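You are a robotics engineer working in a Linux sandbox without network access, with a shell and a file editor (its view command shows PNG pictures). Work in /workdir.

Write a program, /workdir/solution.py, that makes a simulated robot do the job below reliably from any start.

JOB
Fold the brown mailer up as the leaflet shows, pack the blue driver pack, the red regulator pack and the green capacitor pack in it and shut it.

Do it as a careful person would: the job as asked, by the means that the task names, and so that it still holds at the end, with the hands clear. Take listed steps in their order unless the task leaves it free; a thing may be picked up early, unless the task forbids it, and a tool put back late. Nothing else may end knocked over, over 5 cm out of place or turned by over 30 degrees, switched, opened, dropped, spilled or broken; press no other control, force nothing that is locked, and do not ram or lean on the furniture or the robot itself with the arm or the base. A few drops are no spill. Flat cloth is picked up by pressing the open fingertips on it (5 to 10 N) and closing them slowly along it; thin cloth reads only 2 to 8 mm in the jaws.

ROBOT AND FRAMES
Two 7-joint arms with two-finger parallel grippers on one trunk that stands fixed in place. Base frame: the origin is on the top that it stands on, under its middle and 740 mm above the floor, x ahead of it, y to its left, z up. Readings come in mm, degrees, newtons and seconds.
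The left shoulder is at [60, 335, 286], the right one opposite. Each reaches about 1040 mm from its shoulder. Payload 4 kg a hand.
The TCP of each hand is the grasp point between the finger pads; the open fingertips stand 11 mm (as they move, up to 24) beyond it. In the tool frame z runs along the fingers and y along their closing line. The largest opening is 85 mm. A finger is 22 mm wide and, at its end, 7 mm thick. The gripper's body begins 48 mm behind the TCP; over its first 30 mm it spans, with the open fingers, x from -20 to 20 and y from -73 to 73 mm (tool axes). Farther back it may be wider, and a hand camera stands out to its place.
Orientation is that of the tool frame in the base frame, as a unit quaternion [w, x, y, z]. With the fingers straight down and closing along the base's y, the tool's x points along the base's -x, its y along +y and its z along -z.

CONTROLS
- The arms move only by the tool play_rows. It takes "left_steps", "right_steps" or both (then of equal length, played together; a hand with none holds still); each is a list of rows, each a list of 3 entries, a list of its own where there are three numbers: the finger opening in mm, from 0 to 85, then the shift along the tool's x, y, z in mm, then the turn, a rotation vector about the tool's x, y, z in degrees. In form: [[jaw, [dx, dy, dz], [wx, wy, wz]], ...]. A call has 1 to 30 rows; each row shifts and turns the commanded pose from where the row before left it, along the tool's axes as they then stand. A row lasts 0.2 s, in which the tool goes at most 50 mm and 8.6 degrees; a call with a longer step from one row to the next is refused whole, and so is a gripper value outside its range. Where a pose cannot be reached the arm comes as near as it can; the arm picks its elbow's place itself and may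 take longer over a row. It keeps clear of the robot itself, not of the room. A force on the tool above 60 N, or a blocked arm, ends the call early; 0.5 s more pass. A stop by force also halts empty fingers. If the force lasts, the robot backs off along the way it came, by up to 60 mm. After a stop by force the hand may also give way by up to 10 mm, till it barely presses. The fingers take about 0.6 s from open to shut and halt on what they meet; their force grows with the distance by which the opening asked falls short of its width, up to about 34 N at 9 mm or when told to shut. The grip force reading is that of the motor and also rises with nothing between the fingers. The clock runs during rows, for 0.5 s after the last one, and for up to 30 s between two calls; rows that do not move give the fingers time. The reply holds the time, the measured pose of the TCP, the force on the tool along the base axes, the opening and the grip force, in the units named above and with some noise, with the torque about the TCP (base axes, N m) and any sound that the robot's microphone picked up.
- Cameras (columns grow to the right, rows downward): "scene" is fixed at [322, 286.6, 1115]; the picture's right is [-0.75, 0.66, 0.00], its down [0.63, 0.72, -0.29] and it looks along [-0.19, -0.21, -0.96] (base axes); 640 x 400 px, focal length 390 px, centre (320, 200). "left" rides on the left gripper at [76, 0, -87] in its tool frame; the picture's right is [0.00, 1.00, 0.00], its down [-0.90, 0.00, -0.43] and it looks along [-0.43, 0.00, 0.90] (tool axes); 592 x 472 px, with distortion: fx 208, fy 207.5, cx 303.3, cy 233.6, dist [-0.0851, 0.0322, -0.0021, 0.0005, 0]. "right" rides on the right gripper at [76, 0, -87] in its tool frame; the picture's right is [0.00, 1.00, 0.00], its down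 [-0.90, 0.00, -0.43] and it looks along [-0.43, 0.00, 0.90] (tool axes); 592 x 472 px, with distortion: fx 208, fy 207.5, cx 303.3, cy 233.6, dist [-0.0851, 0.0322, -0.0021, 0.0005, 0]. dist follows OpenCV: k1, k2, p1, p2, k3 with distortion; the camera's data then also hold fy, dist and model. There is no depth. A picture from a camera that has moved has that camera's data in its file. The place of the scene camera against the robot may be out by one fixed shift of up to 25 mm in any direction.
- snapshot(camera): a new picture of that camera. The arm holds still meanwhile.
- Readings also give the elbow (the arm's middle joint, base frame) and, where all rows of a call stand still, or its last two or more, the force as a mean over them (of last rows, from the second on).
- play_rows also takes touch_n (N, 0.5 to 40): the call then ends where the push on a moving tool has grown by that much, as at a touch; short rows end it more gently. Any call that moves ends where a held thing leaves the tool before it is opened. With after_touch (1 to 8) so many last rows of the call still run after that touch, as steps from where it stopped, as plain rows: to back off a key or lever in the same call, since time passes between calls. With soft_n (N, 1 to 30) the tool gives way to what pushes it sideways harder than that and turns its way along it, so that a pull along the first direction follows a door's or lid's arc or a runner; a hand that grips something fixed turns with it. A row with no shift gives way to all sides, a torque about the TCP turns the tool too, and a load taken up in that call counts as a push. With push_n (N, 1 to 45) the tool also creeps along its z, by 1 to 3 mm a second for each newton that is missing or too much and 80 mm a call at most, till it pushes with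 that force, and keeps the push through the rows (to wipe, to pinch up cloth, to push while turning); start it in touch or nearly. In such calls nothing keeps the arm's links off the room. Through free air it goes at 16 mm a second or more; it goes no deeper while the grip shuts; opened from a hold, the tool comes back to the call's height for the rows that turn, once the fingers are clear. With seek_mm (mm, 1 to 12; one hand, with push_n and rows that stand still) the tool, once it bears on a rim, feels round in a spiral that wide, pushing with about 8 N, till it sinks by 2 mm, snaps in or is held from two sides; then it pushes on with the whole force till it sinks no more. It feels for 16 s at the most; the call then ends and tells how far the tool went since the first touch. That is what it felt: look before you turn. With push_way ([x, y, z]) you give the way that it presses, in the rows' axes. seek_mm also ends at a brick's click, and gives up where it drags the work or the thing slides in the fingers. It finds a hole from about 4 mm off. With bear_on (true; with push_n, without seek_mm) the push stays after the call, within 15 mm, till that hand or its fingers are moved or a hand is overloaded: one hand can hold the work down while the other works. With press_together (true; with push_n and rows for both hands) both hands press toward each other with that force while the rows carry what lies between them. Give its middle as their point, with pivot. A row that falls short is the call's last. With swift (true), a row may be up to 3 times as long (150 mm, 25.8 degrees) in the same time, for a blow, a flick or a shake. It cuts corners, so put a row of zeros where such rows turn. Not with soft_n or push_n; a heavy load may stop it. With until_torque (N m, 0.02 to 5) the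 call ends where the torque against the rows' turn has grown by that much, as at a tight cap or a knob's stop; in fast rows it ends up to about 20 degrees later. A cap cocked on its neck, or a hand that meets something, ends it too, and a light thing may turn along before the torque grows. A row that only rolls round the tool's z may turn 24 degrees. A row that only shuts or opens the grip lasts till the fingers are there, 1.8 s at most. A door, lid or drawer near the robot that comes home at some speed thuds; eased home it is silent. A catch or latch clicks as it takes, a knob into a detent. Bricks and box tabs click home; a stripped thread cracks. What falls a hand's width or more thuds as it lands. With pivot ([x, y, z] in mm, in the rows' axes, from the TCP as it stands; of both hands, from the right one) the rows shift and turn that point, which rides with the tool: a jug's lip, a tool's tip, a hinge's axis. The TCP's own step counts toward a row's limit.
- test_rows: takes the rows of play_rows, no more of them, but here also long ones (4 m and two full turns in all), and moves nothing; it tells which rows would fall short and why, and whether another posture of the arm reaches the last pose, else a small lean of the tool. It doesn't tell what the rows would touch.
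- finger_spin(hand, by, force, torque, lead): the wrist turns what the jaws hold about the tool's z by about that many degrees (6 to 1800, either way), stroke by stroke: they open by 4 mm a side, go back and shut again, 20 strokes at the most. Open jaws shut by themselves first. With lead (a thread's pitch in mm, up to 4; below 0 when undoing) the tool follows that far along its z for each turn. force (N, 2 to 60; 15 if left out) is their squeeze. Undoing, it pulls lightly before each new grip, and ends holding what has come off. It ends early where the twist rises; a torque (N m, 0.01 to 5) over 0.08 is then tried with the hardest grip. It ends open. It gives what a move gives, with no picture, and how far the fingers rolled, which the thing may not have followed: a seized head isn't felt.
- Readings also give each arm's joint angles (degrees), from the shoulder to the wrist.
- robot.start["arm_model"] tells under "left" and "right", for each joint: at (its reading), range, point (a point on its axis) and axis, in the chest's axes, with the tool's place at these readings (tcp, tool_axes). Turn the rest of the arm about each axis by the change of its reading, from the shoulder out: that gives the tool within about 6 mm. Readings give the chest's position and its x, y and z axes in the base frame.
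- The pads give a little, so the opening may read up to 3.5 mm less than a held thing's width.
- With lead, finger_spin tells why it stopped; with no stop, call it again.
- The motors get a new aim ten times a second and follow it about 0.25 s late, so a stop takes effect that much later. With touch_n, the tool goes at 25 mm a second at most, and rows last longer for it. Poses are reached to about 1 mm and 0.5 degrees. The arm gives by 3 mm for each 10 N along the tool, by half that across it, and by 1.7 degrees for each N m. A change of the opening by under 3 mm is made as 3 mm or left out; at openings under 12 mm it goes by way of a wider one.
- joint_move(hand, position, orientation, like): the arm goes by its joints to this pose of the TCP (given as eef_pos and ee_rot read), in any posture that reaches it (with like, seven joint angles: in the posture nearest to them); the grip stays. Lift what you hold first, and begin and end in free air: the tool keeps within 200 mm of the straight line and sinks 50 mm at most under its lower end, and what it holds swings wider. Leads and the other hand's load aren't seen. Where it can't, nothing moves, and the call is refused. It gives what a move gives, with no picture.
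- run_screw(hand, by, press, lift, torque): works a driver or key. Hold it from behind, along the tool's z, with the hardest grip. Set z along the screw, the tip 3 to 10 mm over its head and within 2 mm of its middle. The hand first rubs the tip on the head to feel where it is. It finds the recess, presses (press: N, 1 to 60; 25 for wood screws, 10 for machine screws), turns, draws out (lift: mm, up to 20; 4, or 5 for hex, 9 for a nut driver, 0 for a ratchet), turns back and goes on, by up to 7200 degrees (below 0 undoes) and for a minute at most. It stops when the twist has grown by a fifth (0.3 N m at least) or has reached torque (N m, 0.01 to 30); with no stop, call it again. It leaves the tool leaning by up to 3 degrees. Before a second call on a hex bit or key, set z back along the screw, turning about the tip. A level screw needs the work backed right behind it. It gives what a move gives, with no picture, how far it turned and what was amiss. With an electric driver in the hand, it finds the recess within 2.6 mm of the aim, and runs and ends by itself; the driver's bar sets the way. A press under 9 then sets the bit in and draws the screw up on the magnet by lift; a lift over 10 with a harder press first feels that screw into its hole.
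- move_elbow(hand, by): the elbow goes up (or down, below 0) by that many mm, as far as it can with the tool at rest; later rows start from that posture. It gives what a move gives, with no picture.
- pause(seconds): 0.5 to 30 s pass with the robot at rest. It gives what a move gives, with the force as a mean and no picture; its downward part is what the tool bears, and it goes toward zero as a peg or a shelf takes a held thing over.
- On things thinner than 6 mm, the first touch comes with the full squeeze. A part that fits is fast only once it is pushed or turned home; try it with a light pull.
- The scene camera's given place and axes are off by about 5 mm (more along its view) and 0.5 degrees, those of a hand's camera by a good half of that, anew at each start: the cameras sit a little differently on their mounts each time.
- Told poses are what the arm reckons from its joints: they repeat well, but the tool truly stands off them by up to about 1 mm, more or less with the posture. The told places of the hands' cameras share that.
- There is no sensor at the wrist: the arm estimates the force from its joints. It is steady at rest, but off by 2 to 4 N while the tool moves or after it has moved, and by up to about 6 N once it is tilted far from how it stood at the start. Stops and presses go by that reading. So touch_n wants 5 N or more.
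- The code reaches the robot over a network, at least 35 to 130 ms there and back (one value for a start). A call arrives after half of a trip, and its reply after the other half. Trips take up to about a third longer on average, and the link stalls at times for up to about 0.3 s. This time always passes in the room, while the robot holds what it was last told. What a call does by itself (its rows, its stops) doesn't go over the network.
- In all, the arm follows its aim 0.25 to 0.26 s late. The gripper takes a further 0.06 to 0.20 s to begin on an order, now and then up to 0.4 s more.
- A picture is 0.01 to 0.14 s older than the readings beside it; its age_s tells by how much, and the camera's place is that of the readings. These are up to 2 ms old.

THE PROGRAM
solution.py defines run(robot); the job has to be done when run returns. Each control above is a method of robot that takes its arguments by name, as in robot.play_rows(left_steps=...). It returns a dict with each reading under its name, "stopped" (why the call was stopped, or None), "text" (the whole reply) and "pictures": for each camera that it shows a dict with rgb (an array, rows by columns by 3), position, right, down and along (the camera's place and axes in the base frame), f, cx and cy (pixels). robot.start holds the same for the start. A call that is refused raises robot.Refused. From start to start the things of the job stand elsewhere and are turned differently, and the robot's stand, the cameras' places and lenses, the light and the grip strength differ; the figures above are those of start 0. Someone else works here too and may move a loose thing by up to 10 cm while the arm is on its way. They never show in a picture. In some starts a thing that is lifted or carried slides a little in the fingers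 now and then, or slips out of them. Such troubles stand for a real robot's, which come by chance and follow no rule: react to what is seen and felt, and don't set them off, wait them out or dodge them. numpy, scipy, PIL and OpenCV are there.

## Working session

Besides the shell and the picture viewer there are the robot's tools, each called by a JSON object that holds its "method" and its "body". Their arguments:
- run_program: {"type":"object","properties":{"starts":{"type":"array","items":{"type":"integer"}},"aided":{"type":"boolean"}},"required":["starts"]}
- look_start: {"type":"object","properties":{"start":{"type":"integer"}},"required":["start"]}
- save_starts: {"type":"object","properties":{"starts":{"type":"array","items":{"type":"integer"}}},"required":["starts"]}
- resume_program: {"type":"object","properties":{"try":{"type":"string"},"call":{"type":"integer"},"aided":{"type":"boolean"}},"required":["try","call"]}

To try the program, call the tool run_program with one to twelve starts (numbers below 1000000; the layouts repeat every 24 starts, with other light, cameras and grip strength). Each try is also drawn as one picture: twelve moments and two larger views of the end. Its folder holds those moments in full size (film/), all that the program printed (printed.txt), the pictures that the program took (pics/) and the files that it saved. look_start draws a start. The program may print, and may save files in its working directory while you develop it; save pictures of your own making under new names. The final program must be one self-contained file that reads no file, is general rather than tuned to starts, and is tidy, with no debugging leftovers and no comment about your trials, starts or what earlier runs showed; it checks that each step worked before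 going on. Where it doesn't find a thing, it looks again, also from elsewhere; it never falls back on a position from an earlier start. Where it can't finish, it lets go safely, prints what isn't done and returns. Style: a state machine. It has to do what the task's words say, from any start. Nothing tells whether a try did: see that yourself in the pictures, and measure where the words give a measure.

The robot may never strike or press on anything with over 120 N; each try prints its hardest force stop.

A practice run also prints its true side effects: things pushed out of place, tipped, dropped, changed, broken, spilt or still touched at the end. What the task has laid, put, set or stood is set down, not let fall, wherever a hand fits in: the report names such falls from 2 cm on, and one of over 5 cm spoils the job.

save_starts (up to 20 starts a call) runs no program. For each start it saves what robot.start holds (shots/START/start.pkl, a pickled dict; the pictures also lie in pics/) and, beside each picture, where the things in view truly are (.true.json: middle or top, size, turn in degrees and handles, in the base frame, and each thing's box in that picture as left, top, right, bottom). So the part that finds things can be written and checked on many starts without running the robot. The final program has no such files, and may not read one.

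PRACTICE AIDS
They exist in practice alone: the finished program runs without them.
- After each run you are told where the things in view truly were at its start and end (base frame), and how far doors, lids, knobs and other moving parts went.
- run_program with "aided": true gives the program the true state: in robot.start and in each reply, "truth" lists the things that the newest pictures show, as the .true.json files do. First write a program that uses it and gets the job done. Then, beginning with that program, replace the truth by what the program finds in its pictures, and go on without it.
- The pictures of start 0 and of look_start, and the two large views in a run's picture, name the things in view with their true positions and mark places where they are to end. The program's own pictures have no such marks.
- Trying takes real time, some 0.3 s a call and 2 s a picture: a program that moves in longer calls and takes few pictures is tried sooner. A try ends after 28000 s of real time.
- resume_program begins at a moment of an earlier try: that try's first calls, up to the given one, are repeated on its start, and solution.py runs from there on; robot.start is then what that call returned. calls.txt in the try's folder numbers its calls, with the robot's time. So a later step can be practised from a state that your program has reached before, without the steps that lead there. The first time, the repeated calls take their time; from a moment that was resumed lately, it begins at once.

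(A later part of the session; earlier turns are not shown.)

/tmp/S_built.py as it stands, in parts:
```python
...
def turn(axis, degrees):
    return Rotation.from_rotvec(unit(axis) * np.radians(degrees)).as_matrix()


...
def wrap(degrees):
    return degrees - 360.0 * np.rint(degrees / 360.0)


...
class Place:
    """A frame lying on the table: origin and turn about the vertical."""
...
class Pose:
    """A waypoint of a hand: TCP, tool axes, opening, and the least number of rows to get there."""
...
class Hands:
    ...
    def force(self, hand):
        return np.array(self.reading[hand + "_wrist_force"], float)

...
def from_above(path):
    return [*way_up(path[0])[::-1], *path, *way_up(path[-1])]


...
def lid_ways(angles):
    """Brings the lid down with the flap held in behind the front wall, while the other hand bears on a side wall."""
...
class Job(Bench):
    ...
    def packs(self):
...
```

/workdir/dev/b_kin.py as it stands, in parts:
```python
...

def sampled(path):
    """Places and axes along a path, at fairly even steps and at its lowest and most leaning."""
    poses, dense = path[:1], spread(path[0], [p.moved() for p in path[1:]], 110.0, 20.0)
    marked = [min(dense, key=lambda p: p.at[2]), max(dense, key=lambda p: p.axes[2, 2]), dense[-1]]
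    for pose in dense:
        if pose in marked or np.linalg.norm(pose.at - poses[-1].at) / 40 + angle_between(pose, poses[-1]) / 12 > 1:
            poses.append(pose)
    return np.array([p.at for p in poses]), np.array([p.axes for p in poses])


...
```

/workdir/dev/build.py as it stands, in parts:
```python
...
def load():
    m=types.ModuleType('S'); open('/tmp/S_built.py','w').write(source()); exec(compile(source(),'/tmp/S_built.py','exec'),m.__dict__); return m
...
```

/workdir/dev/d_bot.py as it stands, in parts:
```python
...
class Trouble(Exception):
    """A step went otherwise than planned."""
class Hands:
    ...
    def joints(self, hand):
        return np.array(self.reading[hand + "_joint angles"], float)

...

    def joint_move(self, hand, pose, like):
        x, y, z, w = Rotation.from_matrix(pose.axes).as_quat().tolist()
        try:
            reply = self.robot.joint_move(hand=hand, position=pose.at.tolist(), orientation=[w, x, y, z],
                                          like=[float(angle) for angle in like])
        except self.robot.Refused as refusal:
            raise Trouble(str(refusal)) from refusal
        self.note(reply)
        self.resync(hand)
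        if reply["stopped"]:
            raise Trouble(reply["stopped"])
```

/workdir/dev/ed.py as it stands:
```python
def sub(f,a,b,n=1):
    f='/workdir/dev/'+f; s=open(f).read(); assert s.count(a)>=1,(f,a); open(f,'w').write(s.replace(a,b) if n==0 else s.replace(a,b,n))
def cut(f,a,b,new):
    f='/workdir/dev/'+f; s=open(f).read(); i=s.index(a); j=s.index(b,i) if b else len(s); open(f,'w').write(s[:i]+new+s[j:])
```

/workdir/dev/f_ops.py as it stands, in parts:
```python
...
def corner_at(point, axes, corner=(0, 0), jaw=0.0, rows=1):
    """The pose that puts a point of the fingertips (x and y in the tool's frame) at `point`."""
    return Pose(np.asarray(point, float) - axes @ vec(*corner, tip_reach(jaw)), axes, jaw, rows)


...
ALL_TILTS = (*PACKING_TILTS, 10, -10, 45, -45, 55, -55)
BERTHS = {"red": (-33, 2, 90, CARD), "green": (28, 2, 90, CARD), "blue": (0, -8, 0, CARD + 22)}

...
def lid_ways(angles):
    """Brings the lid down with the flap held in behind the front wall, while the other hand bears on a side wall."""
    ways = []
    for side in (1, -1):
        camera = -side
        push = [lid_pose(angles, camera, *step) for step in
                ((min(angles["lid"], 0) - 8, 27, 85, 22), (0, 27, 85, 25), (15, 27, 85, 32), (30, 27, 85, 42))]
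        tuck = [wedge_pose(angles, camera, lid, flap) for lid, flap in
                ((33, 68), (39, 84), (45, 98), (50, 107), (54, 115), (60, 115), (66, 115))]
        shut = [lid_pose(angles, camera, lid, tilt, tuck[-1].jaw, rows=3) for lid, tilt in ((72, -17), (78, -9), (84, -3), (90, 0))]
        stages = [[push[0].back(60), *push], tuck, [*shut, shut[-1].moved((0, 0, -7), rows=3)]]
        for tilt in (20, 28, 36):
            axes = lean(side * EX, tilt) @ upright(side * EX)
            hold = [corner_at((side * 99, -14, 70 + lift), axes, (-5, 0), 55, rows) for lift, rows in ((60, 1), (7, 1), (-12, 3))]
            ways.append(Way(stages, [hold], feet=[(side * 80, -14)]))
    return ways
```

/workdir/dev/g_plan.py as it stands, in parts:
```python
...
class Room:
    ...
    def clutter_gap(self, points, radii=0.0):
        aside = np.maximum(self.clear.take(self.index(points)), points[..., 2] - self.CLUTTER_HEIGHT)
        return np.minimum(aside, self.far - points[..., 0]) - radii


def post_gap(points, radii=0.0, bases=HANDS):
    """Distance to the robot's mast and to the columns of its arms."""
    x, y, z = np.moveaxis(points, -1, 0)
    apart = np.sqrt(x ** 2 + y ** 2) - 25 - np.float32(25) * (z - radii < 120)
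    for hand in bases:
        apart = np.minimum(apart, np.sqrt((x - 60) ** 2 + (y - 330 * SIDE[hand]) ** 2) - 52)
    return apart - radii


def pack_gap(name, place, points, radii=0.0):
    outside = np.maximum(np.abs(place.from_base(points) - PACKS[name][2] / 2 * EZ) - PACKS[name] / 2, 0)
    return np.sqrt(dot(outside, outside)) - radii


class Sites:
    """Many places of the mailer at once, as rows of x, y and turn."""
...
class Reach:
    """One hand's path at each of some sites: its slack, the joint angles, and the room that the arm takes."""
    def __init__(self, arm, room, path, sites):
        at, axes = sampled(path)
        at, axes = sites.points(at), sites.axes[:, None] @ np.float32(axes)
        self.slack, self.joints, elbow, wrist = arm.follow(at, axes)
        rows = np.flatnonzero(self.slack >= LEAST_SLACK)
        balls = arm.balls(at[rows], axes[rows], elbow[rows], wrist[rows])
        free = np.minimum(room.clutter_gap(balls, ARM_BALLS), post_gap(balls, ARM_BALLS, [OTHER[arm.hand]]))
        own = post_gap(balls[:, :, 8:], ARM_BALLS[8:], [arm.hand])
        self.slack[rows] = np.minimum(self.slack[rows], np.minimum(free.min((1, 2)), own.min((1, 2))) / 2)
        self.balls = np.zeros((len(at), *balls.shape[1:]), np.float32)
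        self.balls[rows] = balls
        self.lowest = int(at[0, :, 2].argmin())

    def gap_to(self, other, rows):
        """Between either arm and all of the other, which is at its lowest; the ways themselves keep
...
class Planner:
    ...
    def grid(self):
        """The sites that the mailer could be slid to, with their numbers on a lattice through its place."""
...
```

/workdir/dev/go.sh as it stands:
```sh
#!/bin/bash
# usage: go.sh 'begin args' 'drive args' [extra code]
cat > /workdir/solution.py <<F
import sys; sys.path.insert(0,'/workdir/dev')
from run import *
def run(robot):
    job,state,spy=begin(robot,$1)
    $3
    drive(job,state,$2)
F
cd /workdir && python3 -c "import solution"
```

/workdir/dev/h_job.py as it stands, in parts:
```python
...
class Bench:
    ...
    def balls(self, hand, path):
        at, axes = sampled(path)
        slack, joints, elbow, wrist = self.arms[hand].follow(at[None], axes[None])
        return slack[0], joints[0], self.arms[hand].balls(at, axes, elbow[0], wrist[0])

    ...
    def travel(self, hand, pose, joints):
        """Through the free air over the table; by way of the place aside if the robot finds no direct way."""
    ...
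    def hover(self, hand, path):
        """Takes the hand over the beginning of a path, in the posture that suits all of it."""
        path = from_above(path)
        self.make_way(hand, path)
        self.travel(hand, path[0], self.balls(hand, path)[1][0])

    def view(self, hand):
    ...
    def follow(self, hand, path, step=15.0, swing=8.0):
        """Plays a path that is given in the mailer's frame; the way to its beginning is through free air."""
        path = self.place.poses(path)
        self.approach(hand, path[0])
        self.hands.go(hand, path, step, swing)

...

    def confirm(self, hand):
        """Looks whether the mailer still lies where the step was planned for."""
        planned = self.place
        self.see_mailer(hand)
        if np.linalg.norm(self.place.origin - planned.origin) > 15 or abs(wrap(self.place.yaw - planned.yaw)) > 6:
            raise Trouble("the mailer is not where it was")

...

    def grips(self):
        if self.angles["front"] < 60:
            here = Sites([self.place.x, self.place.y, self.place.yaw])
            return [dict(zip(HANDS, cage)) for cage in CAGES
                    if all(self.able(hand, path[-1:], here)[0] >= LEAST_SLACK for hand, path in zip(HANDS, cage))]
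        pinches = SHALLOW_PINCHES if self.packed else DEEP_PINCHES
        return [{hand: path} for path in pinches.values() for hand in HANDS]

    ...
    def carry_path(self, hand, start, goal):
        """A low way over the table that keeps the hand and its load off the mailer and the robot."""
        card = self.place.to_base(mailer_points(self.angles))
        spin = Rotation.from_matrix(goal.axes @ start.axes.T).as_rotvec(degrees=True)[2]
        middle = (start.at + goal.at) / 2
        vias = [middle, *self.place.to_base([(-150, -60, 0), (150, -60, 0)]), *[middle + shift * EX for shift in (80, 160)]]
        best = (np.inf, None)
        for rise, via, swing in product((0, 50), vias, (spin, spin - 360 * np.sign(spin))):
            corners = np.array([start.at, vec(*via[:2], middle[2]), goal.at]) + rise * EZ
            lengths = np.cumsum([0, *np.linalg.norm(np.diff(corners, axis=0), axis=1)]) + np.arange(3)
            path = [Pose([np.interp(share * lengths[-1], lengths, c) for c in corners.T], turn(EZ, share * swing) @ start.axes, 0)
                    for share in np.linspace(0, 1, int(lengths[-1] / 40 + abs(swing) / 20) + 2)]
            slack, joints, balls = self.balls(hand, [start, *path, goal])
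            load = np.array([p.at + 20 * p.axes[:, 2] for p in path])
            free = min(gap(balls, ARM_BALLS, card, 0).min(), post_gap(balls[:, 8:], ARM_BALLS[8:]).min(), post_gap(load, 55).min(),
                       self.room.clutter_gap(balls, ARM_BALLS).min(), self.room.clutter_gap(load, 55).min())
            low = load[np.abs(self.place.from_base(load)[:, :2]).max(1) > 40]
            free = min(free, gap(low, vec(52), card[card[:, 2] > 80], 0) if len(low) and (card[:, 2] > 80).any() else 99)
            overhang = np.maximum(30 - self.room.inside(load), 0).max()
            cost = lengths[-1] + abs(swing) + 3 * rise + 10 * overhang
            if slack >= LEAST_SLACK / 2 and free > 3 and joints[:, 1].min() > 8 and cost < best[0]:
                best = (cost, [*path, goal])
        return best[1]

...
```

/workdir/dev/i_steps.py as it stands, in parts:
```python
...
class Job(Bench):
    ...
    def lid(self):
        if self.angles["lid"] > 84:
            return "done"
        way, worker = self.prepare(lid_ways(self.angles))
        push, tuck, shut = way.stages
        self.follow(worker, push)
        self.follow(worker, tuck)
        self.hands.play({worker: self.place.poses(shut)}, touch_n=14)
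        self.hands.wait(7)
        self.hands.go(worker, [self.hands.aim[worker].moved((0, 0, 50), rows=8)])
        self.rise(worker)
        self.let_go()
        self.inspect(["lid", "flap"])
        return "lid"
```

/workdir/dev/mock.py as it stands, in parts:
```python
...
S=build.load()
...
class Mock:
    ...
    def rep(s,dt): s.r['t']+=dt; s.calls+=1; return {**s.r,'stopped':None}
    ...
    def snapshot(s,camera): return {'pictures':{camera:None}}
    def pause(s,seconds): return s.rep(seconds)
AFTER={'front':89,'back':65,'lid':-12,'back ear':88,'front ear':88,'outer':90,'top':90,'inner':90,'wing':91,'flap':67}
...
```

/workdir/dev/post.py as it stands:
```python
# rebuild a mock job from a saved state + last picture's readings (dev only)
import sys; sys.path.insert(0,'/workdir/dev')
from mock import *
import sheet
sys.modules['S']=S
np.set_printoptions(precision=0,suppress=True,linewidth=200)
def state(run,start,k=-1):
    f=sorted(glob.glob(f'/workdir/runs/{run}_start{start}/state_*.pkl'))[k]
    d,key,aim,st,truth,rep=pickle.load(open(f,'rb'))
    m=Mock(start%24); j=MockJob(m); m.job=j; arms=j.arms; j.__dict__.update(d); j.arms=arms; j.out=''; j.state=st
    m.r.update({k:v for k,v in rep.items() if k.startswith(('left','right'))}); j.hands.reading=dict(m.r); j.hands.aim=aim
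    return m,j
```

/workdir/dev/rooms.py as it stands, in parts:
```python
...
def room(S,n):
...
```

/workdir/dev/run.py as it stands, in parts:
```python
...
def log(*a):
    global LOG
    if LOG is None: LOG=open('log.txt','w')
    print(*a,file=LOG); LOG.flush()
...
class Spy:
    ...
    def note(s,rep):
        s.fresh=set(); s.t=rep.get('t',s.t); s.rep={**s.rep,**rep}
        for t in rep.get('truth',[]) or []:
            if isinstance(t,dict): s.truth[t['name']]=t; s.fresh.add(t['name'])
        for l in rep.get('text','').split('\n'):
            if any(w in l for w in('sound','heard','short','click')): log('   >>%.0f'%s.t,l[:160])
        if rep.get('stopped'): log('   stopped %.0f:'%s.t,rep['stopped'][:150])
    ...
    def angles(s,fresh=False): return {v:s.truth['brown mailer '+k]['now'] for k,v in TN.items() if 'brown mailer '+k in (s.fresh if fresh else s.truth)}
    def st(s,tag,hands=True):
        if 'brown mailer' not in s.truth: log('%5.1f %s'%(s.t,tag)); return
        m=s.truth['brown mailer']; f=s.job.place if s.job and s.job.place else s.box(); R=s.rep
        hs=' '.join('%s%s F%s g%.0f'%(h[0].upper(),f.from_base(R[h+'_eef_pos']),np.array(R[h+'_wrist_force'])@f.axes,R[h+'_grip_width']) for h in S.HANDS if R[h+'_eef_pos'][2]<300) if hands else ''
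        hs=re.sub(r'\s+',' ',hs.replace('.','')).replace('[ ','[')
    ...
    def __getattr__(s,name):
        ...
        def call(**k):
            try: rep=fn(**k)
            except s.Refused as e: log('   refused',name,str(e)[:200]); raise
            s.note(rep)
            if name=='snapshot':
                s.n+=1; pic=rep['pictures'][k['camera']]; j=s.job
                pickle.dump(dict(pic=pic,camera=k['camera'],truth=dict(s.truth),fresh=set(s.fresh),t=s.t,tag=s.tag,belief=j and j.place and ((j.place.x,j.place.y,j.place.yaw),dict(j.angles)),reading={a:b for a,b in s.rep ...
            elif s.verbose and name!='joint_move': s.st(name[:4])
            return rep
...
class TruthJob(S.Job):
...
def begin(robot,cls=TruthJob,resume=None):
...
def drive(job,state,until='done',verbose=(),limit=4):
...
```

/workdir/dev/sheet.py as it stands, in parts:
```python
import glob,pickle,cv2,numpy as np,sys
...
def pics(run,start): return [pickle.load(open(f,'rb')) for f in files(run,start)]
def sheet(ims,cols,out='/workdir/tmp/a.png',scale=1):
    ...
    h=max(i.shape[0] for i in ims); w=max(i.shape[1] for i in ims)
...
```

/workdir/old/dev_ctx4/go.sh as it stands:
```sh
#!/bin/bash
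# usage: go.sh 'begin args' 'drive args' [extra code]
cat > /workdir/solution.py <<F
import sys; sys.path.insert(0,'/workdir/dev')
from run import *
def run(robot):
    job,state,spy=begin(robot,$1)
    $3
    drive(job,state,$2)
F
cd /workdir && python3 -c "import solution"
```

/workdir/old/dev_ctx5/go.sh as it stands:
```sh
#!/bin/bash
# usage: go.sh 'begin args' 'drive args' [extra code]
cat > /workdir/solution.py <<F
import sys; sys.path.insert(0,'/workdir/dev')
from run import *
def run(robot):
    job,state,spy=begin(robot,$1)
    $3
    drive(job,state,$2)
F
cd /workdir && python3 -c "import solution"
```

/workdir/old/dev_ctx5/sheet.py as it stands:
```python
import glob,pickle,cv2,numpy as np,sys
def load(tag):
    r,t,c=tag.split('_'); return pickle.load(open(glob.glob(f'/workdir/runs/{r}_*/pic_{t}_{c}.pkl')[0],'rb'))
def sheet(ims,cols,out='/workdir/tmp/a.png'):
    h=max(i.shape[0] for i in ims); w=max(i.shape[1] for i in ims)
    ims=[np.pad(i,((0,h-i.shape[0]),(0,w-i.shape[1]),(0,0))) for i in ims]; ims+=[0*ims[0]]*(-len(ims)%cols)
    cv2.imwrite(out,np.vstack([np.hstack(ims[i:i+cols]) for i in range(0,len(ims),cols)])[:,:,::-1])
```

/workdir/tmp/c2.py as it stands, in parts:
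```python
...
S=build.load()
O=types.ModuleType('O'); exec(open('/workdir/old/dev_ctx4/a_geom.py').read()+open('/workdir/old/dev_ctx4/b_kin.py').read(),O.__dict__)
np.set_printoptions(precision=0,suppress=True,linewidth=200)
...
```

```bash
cd /workdir; dev/py - <<'E'
from ed import *
g='g_plan.py'
cut(g,'def post_gap','def pack_gap','''def post_gap(points, radii=0.0, own=None):
    """Distance to the robot's mast and to the columns of its arms; the points' own arm counts up to its shoulder."""
    x, y, z = np.moveaxis(points, -1, 0)
    apart = np.hypot(x, y) - 25 - np.float32(25) * (z - radii < 120)
    for hand in HANDS:
        column = np.hypot(x - 60, y - 330 * SIDE[hand]) - 52
        apart = np.minimum(apart, np.maximum(column, z - 345) if hand == own else column)
    return apart - radii


''')
cut(g,'        free = np.minimum(room.clutter_gap(balls, ARM_BALLS), post_gap','        self.balls = np.zeros','''        free = np.minimum(room.clutter_gap(balls, ARM_BALLS).min((1, 2)),
                          post_gap(balls[:, :, 4:], ARM_BALLS[4:], arm.hand).min((1, 2)))
        self.slack[rows] = np.minimum(self.slack[rows], free / 2)
''')
sub('h_job.py','post_gap(balls[:, 8:], ARM_BALLS[8:]).min()','post_gap(balls[:, 8:], ARM_BALLS[8:], hand).min()')
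E
cat > tmp/d2.py <<'E'
from post import *
m,j=state('044',8)
j.room=rooms.room(S,22); j.place=S.Place(226,100,26)
pl=S.Planner(j.arms,j.room,j.place,j.angles,j.loose); sites,numbers,touched=pl.grid(); sites=S.Sites(sites.rows[::3])
for w in S.lid_ways(j.angles)[:3]:
    for h in S.HANDS:
        r=S.Reach(j.arms[h],j.room,S.from_above(w.work),sites); hd=S.Reach(j.arms[S.OTHER[h]],j.room,S.from_above(w.holds[0]),sites)
        rows=np.flatnonzero((r.slack>6)&(hd.slack>6)); g=r.gap_to(hd,rows); print(h,(r.slack>6).sum(),(hd.slack>6).sum(),len(rows),(g>12).sum(),(g>30).sum(),np.sort(g)[-2:])
E
dev/py tmp/d2.py; python3 dev/mock.py 0 2| cut -c1-330
```

```text
left 138 1067 102 11 6 [45. 58.]
right 212 1067 51 3 3 [41. 58.]
left 138 976 95 12 5 [49. 54.]
right 212 973 41 7 3 [55. 75.]
left 138 874 91 13 6 [62. 68.]
right 212 884 34 11 6 [70. 74.]
 0 t=916 calls=284 cpu=10 [g>210,-330] fr:l11 ba:l1*1(201,98,-34) ea:l0*1(201,98,34)J[b>150,600] ea:r0*1(201,-102,138) si:r1*1(221,-102,131) si:l1*1(241,78,71) pa:l0 pa:r2 pa:l0 fl:l4*1(221,98,64) wi:l3 wi:l4*1(181,98,4) li:l2*1(181,-2,-19)
 2 t=977 calls=301 cpu=23 J[b>30,510][g>180,450] fr:r6*1(311,-226,8) ba:r6*1(231,-66,-149) ea:r0*1(231,-126,144) ea:l0*1(391,-306,128) si:r0*1(271,-106,121) si:r1*1(311,-106,-59) pa:r1*1(331,-106,-96) pa:l0J pa:l2J fl:r3*1(311,-66,-74) wi:r6*1(311,-66,-89) wi:r10*1(311,-86,144) li:r0*1(411,-86,144)
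```

```bash
cd /workdir; grep -n " 434.5 s" runs/044_start8/calls.txt; dev/go.sh "resume='044_start8'" "verbose=('sides','wings','lid'),limit=5" "job.fine=lambda path: len(path) if state in () else 0"; sed -i '/job.fine=/d' solution.py; cat solution.py
```

```text
154:154 434.5 s joint_move
155:155 434.5 s snapshot
import sys; sys.path.insert(0,'/workdir/dev')
from run import *
def run(robot):
    job,state,spy=begin(robot,resume='044_start8')
    drive(job,state,verbose=('sides','wings','lid'),limit=5)
```

```bash
cd /workdir; cat > solution.py <<'E'
import sys; sys.path.insert(0,'/workdir/dev')
from run import *
def run(robot):
    job,state,spy=begin(robot,resume='044_start8')
    TruthJob.fine=lambda s,path: len(path) if s.angles['flap']>55 and len(path)>3 else 0
    drive(job,state,verbose=('sides','wings','lid'),limit=5)
E
```

```text
(no output)
```

{"method": "resume_program", "body": {"try": "runs/044_start8", "call": 155, "aided": true}}

```text
start 8: the program ran to its end; ended at 641 s after 68 calls; force stops 0; side effects: spares regulator is still touched; picture: runs/046_start8/film.png
truly, at the start (base frame, mm): brown mailer middle [237.0, 100.0, 2.0], turned 80.0 degrees; blue driver pack middle [40.0, -153.0, 11.0], turned -53.0 degrees; brown mailer inside top [233.0, 100.0, 3.0], turned 80.0 degrees; red regulator pack middle [184.0, 428.0, 11.0], turned 153.0 degrees; green capacitor pack middle [287.0, -204.0, 11.0], turned -93.0 degrees; brown mailer left front ear middle [306.0, -35.0, 2.0], turned to -0.0 degrees (shut 90.0, open 0.0); brown mailer right front ear middle [348.0, 203.0, 2.0], turned to -0.0 degrees (shut 90.0, open 0.0); brown mailer front wall middle [328.0, 84.0, 2.0], turned to 0.0 degrees (shut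 90.0, open 0.0); brown mailer right inner wall middle [273.0, 302.0, 2.0], turned to 0.0 degrees (shut 90.0, open 0.0); brown mailer right wall top middle [266.0, 266.0, 2.0], turned to 0.0 degrees (shut 90.0, open 0.0); brown mailer right outer wall middle [260.0, 230.0, 2.0], turned to -0.0 degrees (shut 90.0, open 0.0); brown mailer left outer wall middle [215.0, -30.0, 2.0], turned to -0.0 degrees (shut 90.0, open 0.0); brown mailer left wall top middle [208.0, -67.0, 2.0], turned to 0.0 degrees (shut 90.0, open 0.0); brown mailer left inner wall middle [202.0, -102.0, 2.0], turned to 0.0 degrees (shut 90.0, open 0.0); brown mailer right back ear middle [168.0, 235.0, 2.0], turned to 0.0 degrees (shut 90.0, open 0.0)
truly, at the end (base frame, mm): brown mailer middle [256.0, 162.0, 2.0], turned 47.0 degrees; blue driver pack middle [-6.0, 540.0, 11.0], turned 0.0 degrees; brown mailer inside top [253.0, 165.0, 3.0], turned 47.0 degrees; red regulator pack middle [234.0, 137.0, 203.0], turned 137.0 degrees; green capacitor pack middle [287.0, -204.0, 11.0], turned -93.0 degrees; brown mailer tuck flap middle [180.0, 233.0, 206.0], turned to 1.0 degrees (shut 90.0, open 0.0); brown mailer lid middle [200.0, 214.0, 123.0], turned to -18.5 degrees (shut 90.0, open 0.0); brown mailer left lid wing middle [123.0, 132.0, 123.0], turned to 1.0 degrees (shut 90.0, open 0.0); brown mailer left wall top middle [191.0, 92.0, 69.0], turned to 89.9 degrees (shut 90.0, open 0.0); brown mailer right lid wing middle [276.0, 296.0, 123.0], turned to 0.1 degrees (shut 90.0, open 0.0); brown mailer front wall middle [299.0, 121.0, 35.0], turned to 89.1 degrees (shut 90.0, open 0.0); brown mailer left outer wall middle [189.0, 90.0, 35.0], turned to 89.6 degrees (shut 90.0, open 0.0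); brown mailer right wall top middle [321.0, 231.0, 69.0], turned to 88.5 degrees (shut 90.0, open 0.0); brown mailer back wall middle [213.0, 202.0, 35.0], turned to 90.1 degrees (shut 90.0, open 0.0); brown mailer right inner wall middle [318.0, 229.0, 36.0], turned to 90.8 degrees (shut 90.0, open 0.0); brown mailer right outer wall middle [323.0, 234.0, 35.0], turned to 89.6 degrees (shut 90.0, open 0.0)
truly, parts that move: brown mailer left front ear turns from 90 (shut) to 0 (open) degrees: -0 at the start, -41.7 to 155.8 on the way, 89.5 at the end; brown mailer right front ear turns from 90 (shut) to 0 (open) degrees: -0 at the start, -41.7 to 154.6 on the way, 89.5 at the end; brown mailer front wall turns from 90 (shut) to 0 (open) degrees: 0 at the start, 0 to 150.4 on the way, 89.1 at the end; brown mailer right inner wall turns from 90 (shut) to 0 (open) degrees: 0 at the start, 0 to 98.6 on the way, 90.8 at the end; brown mailer right wall top turns from 90 (shut) to 0 (open) degrees: 0 at the start, 0 to 99.5 on the way, 88.5 at the end; brown mailer right outer wall turns from 90 (shut) to 0 (open) degrees: -0 at the start, -0 to 90.3 on the way, 89.6 at the end; brown mailer left outer wall turns from 90 (shut) to 0 (open) degrees: -0 at the start, -0 to 90.3 on the way, 89.6 at the end; brown mailer left wall top turns from 90 (shut) to 0 (open) degrees: 0 at the start, 0 to 99.5 on the way, 89.9 at the end
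```

```bash
cd /workdir; d=$(ls -d runs/046*); awk '!/play/ || /=/' $d/log.txt | sed -e 's/ F\[[^]]*\]//g' -e 's/fe-=90 be-=90 o-=90//; s/fe+=90 be+=90 o+=90//' | cut -c1-150 | head -120
```

```text
resume /workdir/runs/044_start8/state_0434.5.pkl 434.5
434.5 == sides  |271,261,2 y-122 t0| F=89 B=62 L=-19 T=1 fe-=90 be-=88 t-=1 i-=1 w-=1 fe+=89 be+=85
   plan 1s: ('way 0 by left', [], [])
451.5 play R[94 18 53] g3 |275,262,2 y-123 t1| B=90 be+=88
460.8 play R[101 18 53] g3 |273,262,16 y-124 t8| B=90 be+=90 o+=7
466.5 play L[-244 -10 24] g0 R[94 18 52] g3 |274,262,2 y-124 t0| o-=8 t-=5 i-=4 o+=1
473.1 play L[-80 -9 49] g50 R[94 18 52] g3 |273,263,2 y-123 t0| be-=90 o-=90 t-=100 i-=33 be+=91
475.4 play L[-90 -8 40] g20 R[94 18 52] g3 |273,263,2 y-123 t0| o-=89 t-=81 i-=88 tab[-77.6   3.3]
   >>481 heard: click, click
481.2 play L[-95 -8 108] g26 R[94 18 52] g3 |275,263,2 y-124 t0| o-=90 i-=99 be+=90 tab[-90.3   1.7]
484.8 play L[-95 5 108] g0 R[94 18 52] g3 |275,263,2 y-125 t0| t-=90 i-=90 tab[-90.3   0.6]
486.7 play R[94 18 52] g3 |276,263,2 y-125 t0| be+=89
491.7 play  |277,262,2 y-125 t0| be+=85
502.6 == sides  |277,262,2 y-125 t0| F=89 B=90 L=-19 T=1  t-=90 i-=90 w-=1 fe+=89 be+=85 tab[-90.3   0.6]
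   plan 1s: ('way 0 by left', [(['right'], '(257.0, 162.0, 32.5 deg)'), (['right'], '(257.0, 162.0, 47.5 deg)')], [])
563.5 play L[242 -7 24] g0 R[-55 -59 36] g3 |256,162,2 y47 t0| o+=9 t+=5 i+=4
570.1 play L[78 -7 49] g50 R[-54 -59 36] g3 |257,162,2 y47 t0|  t+=100 i+=32
572.4 play L[88 -7 41] g22 R[-56 -59 36] g3 |256,161,2 y47 t0| o+=89 t+=86 i+=80 tab[74.9  3.3]
   >>579 heard: click, click
578.6 play L[94 -6 109] g26 R[-55 -59 36] g3 |256,162,2 y47 t0| o+=90 t+=81 i+=99 tab[90.3  1.7]
582.2 play L[94 7 108] g0 R[-55 -59 36] g3 |256,162,2 y47 t0| t+=88 i+=91 tab[90.2  0.7]
599.6 == sides  |256,162,2 y47 t0| F=89 B=90 L=-18 T=1  t-=90 i-=90 w-=1  t+=88 i+=91 tab[90.2  0.7] tab[-90.3   0.6]
599.6 == packs  |256,162,2 y47 t0| F=89 B=90 L=-18 T=1  t-=90 i-=90 w-=1  t+=88 i+=91 tab[90.2  0.7] tab[-90.3   0.6]
   plan 1s: ('way 0 by left', [], [])
   >>641 left hand out of reach, approached as far as the arm can: row 5 (row 5: joint 1 at its end (1 is at the shoulder); short by 25.0 mm and 6.0 d
TROUBLE the left arm fell short
641.1 at L[-33 -10 225] g46 |256,162,2 y47 t0| 
641.1 == end packs  |256,162,2 y47 t0| F=89 B=90 L=-18 T=1  t-=90 i-=90 w-=1  t+=88 i+=91 tab[90.2  0.7] tab[-90.3   0.6]
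```

```bash
cd /workdir; tail -n 9 runs/046_start8/calls.txt; cat > tmp/d2.py <<'E'
from post import *
m,j=state('046',8); print(np.array(m.r['left_joint angles']),m.r['left_eef_pos'],m.r['left_elbow'])
for p in sheet.pics('046',8)[-2:]: print(p['t'],p['tag'],np.array(p['reading']['left_joint angles']),np.array(p['reading']['left_eef_pos']))
m,j=state('046',8,-2); f=m.joint_move
def g(hand,position,orientation,like): print('  jm',hand,np.array(position),np.array(like)); return f(hand,position,orientation,like)
m.joint_move=g; j.packs(); print(j.out)
E
dev/py tmp/d2.py
```

```text
215 610.0 s joint_move
216 612.4 s play_rows
217 612.5 s snapshot
218 615.6 s play_rows
219 617.1 s play_rows
220 621.7 s joint_move
221 624.4 s play_rows
222 639.3 s joint_move
223 641.1 s play_rows
[175. -50.  92. 106.  30.  94. 128.] [240.4, 131.3, 224.7] [377.9, 343.8, 562.1]
599.6 ('inspect', ('front', 'back', ('outer', 1), ('top', 1), ('inner', 1))) [ -9. -26.   1. 113.   0.  93.  70.] [186. 354. 370.]
612.4 ('pack', 'red') [ -24.   23.  -26.  132.   26.   62. -176.] [195. 424. 141.]
  jm left [194. 423. 330.] [ -64.  -22.  -17.  118.   -6.   83. -104.]
  jm right [ 400. -430.  370.] [-16.   6.  -0.  89.  -0.  85.  16.]
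  jm left [241. 131. 330.] [134. -20.  63. 107.  18.  82. 148.]
  jm left [306.  90. 370.] [ 44.   4.   0.  91.   0.  85. 136.]
  jm left [289. 326. 370.] [  1. -12.  -0. 105.   0.  87. 149.]
 pa:l0J
```

```bash
cd /workdir; dev/py - <<'E'
from ed import *
h='h_job.py'
sub(h,'''        self.travel(hand, path[0], self.balls(hand, path)[1][0])
''','''        for joints in postures(self.balls(hand, path)[1][0]):
            self.travel(hand, path[0], joints)
            if self.hands.joints_allow(hand, [Pose(at, axes, 0) for at, axes in zip(*sampled(path))]):
                return
        raise Trouble(f"the joints of the {hand} arm do not allow the move")
''')
sub('d_bot.py','''    def joint_move(self''','''    def joints_allow(self, hand, path):
        poses = [path[i] for i in np.unique(np.linspace(0, len(path) - 1, 30).astype(int))]
        return "at its end" not in self.robot.test_rows(**{hand + "_steps": self.rows(hand, poses)})["text"]

    def joint_move(self''')
sub('b_kin.py','''def sampled(path):''','''def postures(joints):
    """This posture, its twin with the shoulder turned half round, and one with the elbow straight up;
    first the one that leaves the shoulder most room on the way down."""
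    first, second, third = joints[:3]
    twin, level = [wrap(first + 180), -second, wrap(third + 180)], [first + third, second, 0]
    order = [twin, level, joints[:3]] if second < 0 and abs(third) > 40 else [joints[:3], level, twin]
    return [np.concatenate([shoulder, joints[3:]]) for shoulder in order]


def sampled(path):''')
sub('mock.py',"    def pause(s,seconds)","    def test_rows(s,**k): return {'text':''}\n    def pause(s,seconds)")
sub('run.py',"            s.note(rep)\n","            if name=='test_rows':\n                if 'every row' not in rep['text']: log('   test',np.array(s.rep[list(k)[0][:-6]+'_joint angles']),rep['text'][:200])\n                return rep\n            s.note(rep)\n")
E
cat > tmp/d2.py <<'E'
from post import *
print(S.postures(np.array([134,-20,63,107,18,82,148.])))
# check the meaning of j1,j3 with the true chain
import pickle; st=pickle.load(open('/workdir/shots/8/start.pkl','rb'))
def fk(h,q):
    M=st['arm_model'][h]; P=np.array(M['point'],float); A=np.array(M['axis'],float); t=np.array(M['tcp'],float); R=np.eye(3)
    for i in range(7):
        T=S.turn(A[i],q[i]-M['at'][i]); c=P[i].copy(); P[i:]=(P[i:]-c)@T.T+c; A[i:]=A[i:]@T.T; t=T@(t-c)+c
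    return t+st['chest position']
for h,q in (('left',[134,-20,63,107,18,82,148.]),('right',[102,16,42,79,-11,88,-151.])):
    print([fk(h,p) for p in S.postures(np.array(q))])
E
dev/py tmp/d2.py; grep " 599.6 s" runs/046_start8/calls.txt
```

```text
[array([ -46.,   20., -117.,  107.,   18.,   82.,  148.]), array([197., -20.,   0., 107.,  18.,  82., 148.]), array([134., -20.,  63., 107.,  18.,  82., 148.])]
[array([223., 133., 336.]), array([-186.,  307.,  409.]), array([240., 117., 336.])]
[array([190.,  72., 373.]), array([-310., -136.,  359.]), array([167.,  68., 373.])]
213 599.6 s play_rows
```

```bash
cd /workdir; sed -i 's/\[first + third, second, 0\]/[first - third, second, 0]/' dev/b_kin.py; sed -n '213,214p' runs/046_start8/calls.txt; python3 dev/mock.py 8 | cut -c1-200; sed -i "s/044_start8/046_start8/" solution.py
```

```text
213 599.6 s play_rows
214 599.7 s snapshot
 8 t=901 calls=269 cpu=11 J[b>0,540] fr:r6 ba:l1*1(237,60,-32) ea:l0*1(257,80,20) ea:r0*1(257,-60,162) si:r1*1(277,40,118) si:l1*1(297,40,80) pa:l1 pa:l0 pa:l4J fl:l4*1(277,40,65) wi:l3 wi:r3*1(277,-6
```

{"method": "resume_program", "body": {"try": "runs/046_start8", "call": 214, "aided": true}}

```text
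start 8: the program ran to its end; ended at 1112 s after 245 calls; force stops 0; side effects: spares box flap is still touched; picture: runs/047_start8/film.png
truly, at the start (base frame, mm): brown mailer middle [237.0, 100.0, 2.0], turned 80.0 degrees; blue driver pack middle [40.0, -153.0, 11.0], turned -53.0 degrees; brown mailer inside top [233.0, 100.0, 3.0], turned 80.0 degrees; red regulator pack middle [184.0, 428.0, 11.0], turned 153.0 degrees; green capacitor pack middle [287.0, -204.0, 11.0], turned -93.0 degrees; brown mailer left front ear middle [306.0, -35.0, 2.0], turned to -0.0 degrees (shut 90.0, open 0.0); brown mailer right front ear middle [348.0, 203.0, 2.0], turned to -0.0 degrees (shut 90.0, open 0.0); brown mailer front wall middle [328.0, 84.0, 2.0], turned to 0.0 degrees (shut 90.0, open 0.0); brown mailer right inner wall middle [273.0, 302.0, 2.0], turned to 0.0 degrees (shut 90.0, open 0.0); brown mailer right wall top middle [266.0, 266.0, 2.0], turned to 0.0 degrees (shut 90.0, open 0.0); brown mailer right outer wall middle [260.0, 230.0, 2.0], turned to -0.0 degrees (shut 90.0, open 0.0); brown mailer left outer wall middle [215.0, -30.0, 2.0], turned to -0.0 degrees (shut 90.0, open 0.0); brown mailer left wall top middle [208.0, -67.0, 2.0], turned to 0.0 degrees (shut 90.0, open 0.0); brown mailer left inner wall middle [202.0, -102.0, 2.0], turned to 0.0 degrees (shut 90.0, open 0.0); brown mailer right back ear middle [168.0, 235.0, 2.0], turned to 0.0 degrees (shut 90.0, open 0.0)
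truly, at the end (base frame, mm): brown mailer middle [201.0, 4.0, 2.0], turned 27.0 degrees; blue driver pack middle [214.0, -29.0, 36.0], turned -152.0 degrees; red regulator pack middle [180.0, -29.0, 14.0], turned 117.0 degrees; brown mailer front wall middle [229.0, -49.0, 35.0], turned to 89.5 degrees (shut 90.0, open 0.0); brown mailer tuck flap middle [223.0, -38.0, 125.0], turned to 88.5 degrees (shut 90.0, open 0.0); brown mailer left front ear middle [132.0, -69.0, 34.0], turned to 89.5 degrees (shut 90.0, open 0.0); brown mailer left lid wing middle [125.0, -37.0, 90.0], turned to 91.8 degrees (shut 90.0, open 0.0); brown mailer lid middle [194.0, 18.0, 108.0], turned to 46.1 degrees (shut 90.0, open 0.0); brown mailer left wall top middle [117.0, -39.0, 69.0], turned to 88.7 degrees (shut 90.0, open 0.0); brown mailer left inner wall middle [120.0, -38.0, 36.0], turned to 90.7 degrees (shut 90.0, open 0.0); brown mailer left outer wall middle [114.0, -41.0, 35.0], turned to 89.6 degrees (shut 90.0, open 0.0); brown mailer right lid wing middle [280.0, 43.0, 90.0], turned to 88.3 degrees (shut 90.0, open 0.0); brown mailer right wall top middle [286.0, 47.0, 69.0], turned to 87.5 degrees (shut 90.0, open 0.0); brown mailer right inner wall middle [283.0, 46.0, 36.0], turned to 91.9 degrees (shut 90.0, open 0.0); brown mailer right outer wall middle [289.0, 49.0, 35.0], turned to 89.6 degrees (shut 90.0, open 0.0); brown mailer back wall middle [175.0, 56.0, 35.0], turned to 91.0 degrees (shut 90.0, open 0.0)
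truly, parts that move: brown mailer left front ear turns from 90 (shut) to 0 (open) degrees: -0 at the start, -0 to 90 on the way, 89.5 at the end; brown mailer right front ear turns from 90 (shut) to 0 (open) degrees: -0 at the start, -0 to 90 on the way, 89.5 at the end; brown mailer front wall turns from 90 (shut) to 0 (open) degrees: 0 at the start, 0 to 91 on the way, 89.5 at the end; brown mailer right inner wall turns from 90 (shut) to 0 (open) degrees: 0 at the start, 0 to 98.6 on the way, 91.9 at the end; brown mailer right wall top turns from 90 (shut) to 0 (open) degrees: 0 at the start, 0 to 99.5 on the way, 87.5 at the end; brown mailer right outer wall turns from 90 (shut) to 0 (open) degrees: -0 at the start, -0 to 90.4 on the way, 89.6 at the end; brown mailer left outer wall turns from 90 (shut) to 0 (open) degrees: -0 at the start, -0 to 90.3 on the way, 89.6 at the end; brown mailer left wall top turns from 90 (shut) to 0 (open) degrees: 0 at the start, 0 to 99.5 on the way, 88.7 at the end
```

```bash
cd /workdir; d=$(ls -d runs/047*); awk '!/play/ || /=/' $d/log.txt | sed -e 's/ F\[[^]]*\]//g' -e 's/fe-=90 be-=90 o-=90 t-=90 i-=90//; s/fe+=90 be+=90 o+=90 t+=88 i+=91//; s/ tab\[[^]]*\]//g; s/ [LR]\[[^]]*\] g[0-9]*//g; s/play *//' | cut -c1-200 | paste -sd';' | cut -c1-5000
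```

```text
resume /workdir/runs/046_start8/state_0599.6.pkl 599.7;599.7 == packs  |256,162,2 y47 t0| F=89 B=90 L=-18 T=1  w-=1 ;   plan 1s: ('way 0 by left', [], []);   refused joint_move it found no way there; nothing moved;   stopped 647: stopped in row 6 (left hand): the force on the tool changed by as much as was asked; the commanded pose now lies on the row's line, as far along as th;660.9 == packs  |255,159,2 y46 t0| F=89 B=90 L=-18 T=1  w-=1 ;   plan 0s: ('way 6 by left', [], []);   stopped 687: stopped in row 6 (left hand): the force on the tool changed by as much as was asked; the commanded pose now lies on the row's line, as far along as th;700.7 == packs  |255,159,2 y46 t0| F=89 B=90 L=-18 T=1  w-=1 ;   plan 0s: ('way 5 by left', [], []);   refused joint_move it found no way there; nothing moved;   stopped 732: stopped in row 6 (left hand): the force on the tool changed by as much as was asked; the commanded pose now lies on the row's line, as far along as th;746.2 == packs  |255,159,2 y46 t0| F=89 B=90 L=-18 T=1  w-=1 ;746.2 == flap  |255,159,2 y46 t0| F=89 B=90 L=-18 T=1  w-=1 ;   plan 1s: ('way 3 by left', [(['right'], '(255.0, 99.0, 61.0 deg)')], []);810.3 == flap  |255,99,2 y61 t0| F=89 B=90 L=-18 T=67  w-=1 ;810.3 == wings  |255,99,2 y61 t0| F=89 B=90 L=-18 T=67  w-=1 ;   plan 0s: ('way 3 by left', [], []);833.2 |255,99,2 y61 t0| w+=4;834.2 |255,100,3 y60 t1| F=90 B=91 w+=10;835.2 |254,100,5 y61 t3| F=91 w+=24;836.1 |254,100,5 y61 t3| w+=46;837.1 |254,100,4 y62 t2| F=90 w+=76;838.0 |254,99,4 y61 t2| L=-15 w+=100;839.0 |254,99,2 y61 t0| F=89 L=-16 w+=115;840.0 |254,99,2 y62 t0| L=-18 w+=127;840.9 |254,99,2 y62 t0| w+=143;842.4 |254,99,2 y62 t0| w+=152;851.1 |254,99,2 y61 t0| L=-19 w+=128;852.0 |254,99,2 y61 t0| w+=113;853.0 |255,99,2 y61 t0| w+=99;854.0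 |254,99,2 y61 t0| w+=88;875.0 == wings  |255,99,2 y61 t0| F=89 B=90 L=-19 T=67  w-=1  w+=88;   plan 2s: ('way 4 by left', [(['right'], '(215.0, 139.0, 16.0 deg)')], []);905.2 |216,137,2 y16 t0| w-=3;906.2 |216,136,2 y17 t1| F=90 w-=10;907.3 |217,138,4 y16 t2| F=91 w-=26;908.3 |217,139,4 y16 t2| w-=50;909.2 |217,139,3 y16 t1| F=90 w-=75;910.2 |217,139,2 y16 t1| L=-15 w-=98;911.2 |217,139,2 y16 t0| F=89 L=-17 w-=112;912.1 |217,139,2 y16 t0| L=-18 w-=124;913.1 |217,139,2 y15 t0| L=-16 w-=143;914.1 |218,139,2 y15 t0| w-=156;922.8 |216,138,2 y16 t0| w-=128;923.9 |216,138,2 y16 t0| L=-17 w-=112;924.8 |216,138,2 y16 t0| w-=98;925.8 |216,138,2 y16 t0| w-=92;950.2 == wings  |216,138,2 y16 t0| F=89 B=91 L=-17 T=66 fe-=90 be-=90 o-=90 t-=89 i-=90 w-=92  w+=88;950.2 == lid  |216,138,2 y16 t0| F=89 B=91 L=-17 T=66 fe-=90 be-=90 o-=90 t-=89 i-=90 w-=92  w+=88;   plan 3s: ('way 2 by right', [(['right'], '(216.0, -2.0, 31.0 deg)')], []);984.5 |214,-2,2 y31 t0| o+=90;989.7 |209,-4,2 y31 t0| o+=90;994.2 |218,-20,2 y31 t0| L=-12;995.2 |226,-33,2 y31 t0| L=-10;996.1 |232,-43,2 y31 t0| L=-11 T=68;997.3 |246,-65,2 y31 t0| B=90 L=-26 T=82;998.5 |256,-81,2 y31 t0| L=-29 T=93;999.6 |260,-87,2 y31 t0| B=91 L=-29 T=105;1000.8 |265,-96,2 y31 t0| L=-31 T=117;1002.0 |272,-105,2 y31 t0| L=-34 T=127;1003.2 |275,-112,2 y31 t0| L=-34 T=133;1004.9 |287,-130,2 y31 t0| L=-43 T=139;1008.4 |295,-146,2 y31 t0| B=90 L=-66 T=137;1016.0 paus |296,-148,2 y31 t1| ;1018.8 |281,-123,2 y31 t0| L=-40 T=104;   stopped 1020: stopped in row 5 (right hand): the held thing left the tool; the commanded pose is now the measured one;1020.5 |224,-29,2 y31 t0| B=89 L=-38 T=64 i-=91 t+=88;1021.7 |224,-29,2 y31 t0| T=65;1025.6 |224,-29,2 y31 t0| t-=89;1035.4 == lid  |224,-29,2 y31 t0| F=89 B=89 L=-38 T=65 fe-=90 be-=90 o-=90 t-=89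 i-=91 w-=92 fe+=90 be+=90 o+=90 t+=88 i+=92 w+=88;   plan 2s: ('way 2 by right', [], []);1044.8 |224,-29,2 y31 t0| o+=90;1052.1 |224,-29,2 y31 t0| L=-39 T=71;1053.7 |224,-30,2 y31 t0| B=90 L=-3;1054.6 |224,-30,2 y31 t0| L=11;1055.6 |224,-30,2 y31 t0| L=25;1056.7 |224,-30,2 y31 t0| L=27 T=72;1057.9 |224,-30,2 y31 t0| L=33 T=88;   stopped 1059: stopped in row 3 (left hand): the held thing left the tool; the commanded pose is now the measured one;1059.2 |221,-34,2 y31 t0| L=39 T=103 w+=89;1061.1 |221,-34,2 y31 t0| L=45 T=113;1062.2 |221,-34,2 y31 t0| L=48 T=120 o+=90;1063.4 |221,-34,2 y31 t0| L=54;1064.6 |221,-34,2 y31 t0| L=60 T=121;   stopped 1066: stopped in row 3 (right hand): the held thing left the tool; the commanded pose is now the measured one;1066.0 |220,-34,2 y31 t0| L=65 T=118;   stopped 1067: stopped in row 4 (right hand): the force on the tool changed by as much as was asked; the commanded pose now lies on the row's line, as far along as t;1067.4 |220,-34,2 y31 t0| L=69 T=114;1075.0 paus |220,-33,2 y31 t0| ;1077.2 |219,-33,2 y31 t0| L=41 T=82;1095.4 == lid  |219,-33,2 y31 t0| F=90 B=91 L=41 T=82 fe-=90 be-=90 o-=90 t-=89 i-=91 w-=92 fe+=90 be+=90 o+=90 t+=88 i+=92 w+=88;   plan 3s: ('way 1 by right', [(['right'], '(199.0, -13.0, 31.0 deg)')], []);1109.3 |216,-27,2 y30 t0| L=47 T=86;1112.2 |201,4,2 y27 t0| L=46 T=88;TROUBLE the fingers did not get the card;1112.2 at |201,4,2 y
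```

```bash
cd /workdir
dev/py - <<'E'
from ed import *
o='f_ops.py'
sub(o,'(50, 107), (54, 115), (60, 115), (66, 115))','(50, 106), (55, 111), (61, 111), (67, 111))')
sub(o,'for tilt in (20, 28, 36):','for tilt in (18, 23, 28):')
sub(o,'corner_at((side * 99, -14, 70 + lift), axes, (-5, 0), 55, rows)','corner_at((side * 99.5, -8, 70 + lift), axes, (-2, 0), 66, rows)')
sub(o,'feet=[(side * 80, -14)]','feet=[(side * 80, -8)]')
sub(o,'{"red": (-33, 2, 90, CARD), "green": (28, 2, 90, CARD)','{"red": (-33, 7, 90, CARD), "green": (28, 7, 90, CARD)')
h='h_job.py'
sub(h,'''    def confirm(self, hand):''','''    def check_bearing(self, hand):
        if self.hands.force(hand)[2] < 10:
            raise Trouble("the holding hand does not bear on the mailer")

    def confirm(self, hand):''')
sub(h,'''    def grips(self):
''','''    def grips(self):
        if self.angles["lid"] > 15:
            return []
''')
i='i_steps.py'
sub(i,'''        self.follow(worker, push)
        self.follow(worker, tuck)
''','''        for stage in (push, tuck):
            self.check_bearing(OTHER[worker])
            self.follow(worker, stage)
''')
E
grep -n " 950.[0-9] s" runs/047_start8/calls.txt; cat > solution.py <<'E'
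import sys; sys.path.insert(0,'/workdir/dev')
from run import *
def run(robot):
    job,state,spy=begin(robot,resume='047_start8')
    TruthJob.fine=lambda s,path: len(path) if len(path)>3 else 0
    drive(job,state,verbose=('lid',),limit=1)
E
python3 dev/mock.py 8 22 | sed 's/.*wi:/wi:/'
```

```text
375:375 950.2 s play_rows
376:376 950.2 s snapshot
wi:l0*1(116,107,144) li:l5*1(216,47,151) TROUBLE(lid) the holding hand does not bear on the mailer
wi:r3*1(277,-60,118) li:r0*1(297,-40,102) TROUBLE(lid) the holding hand does not bear on the mailer
```

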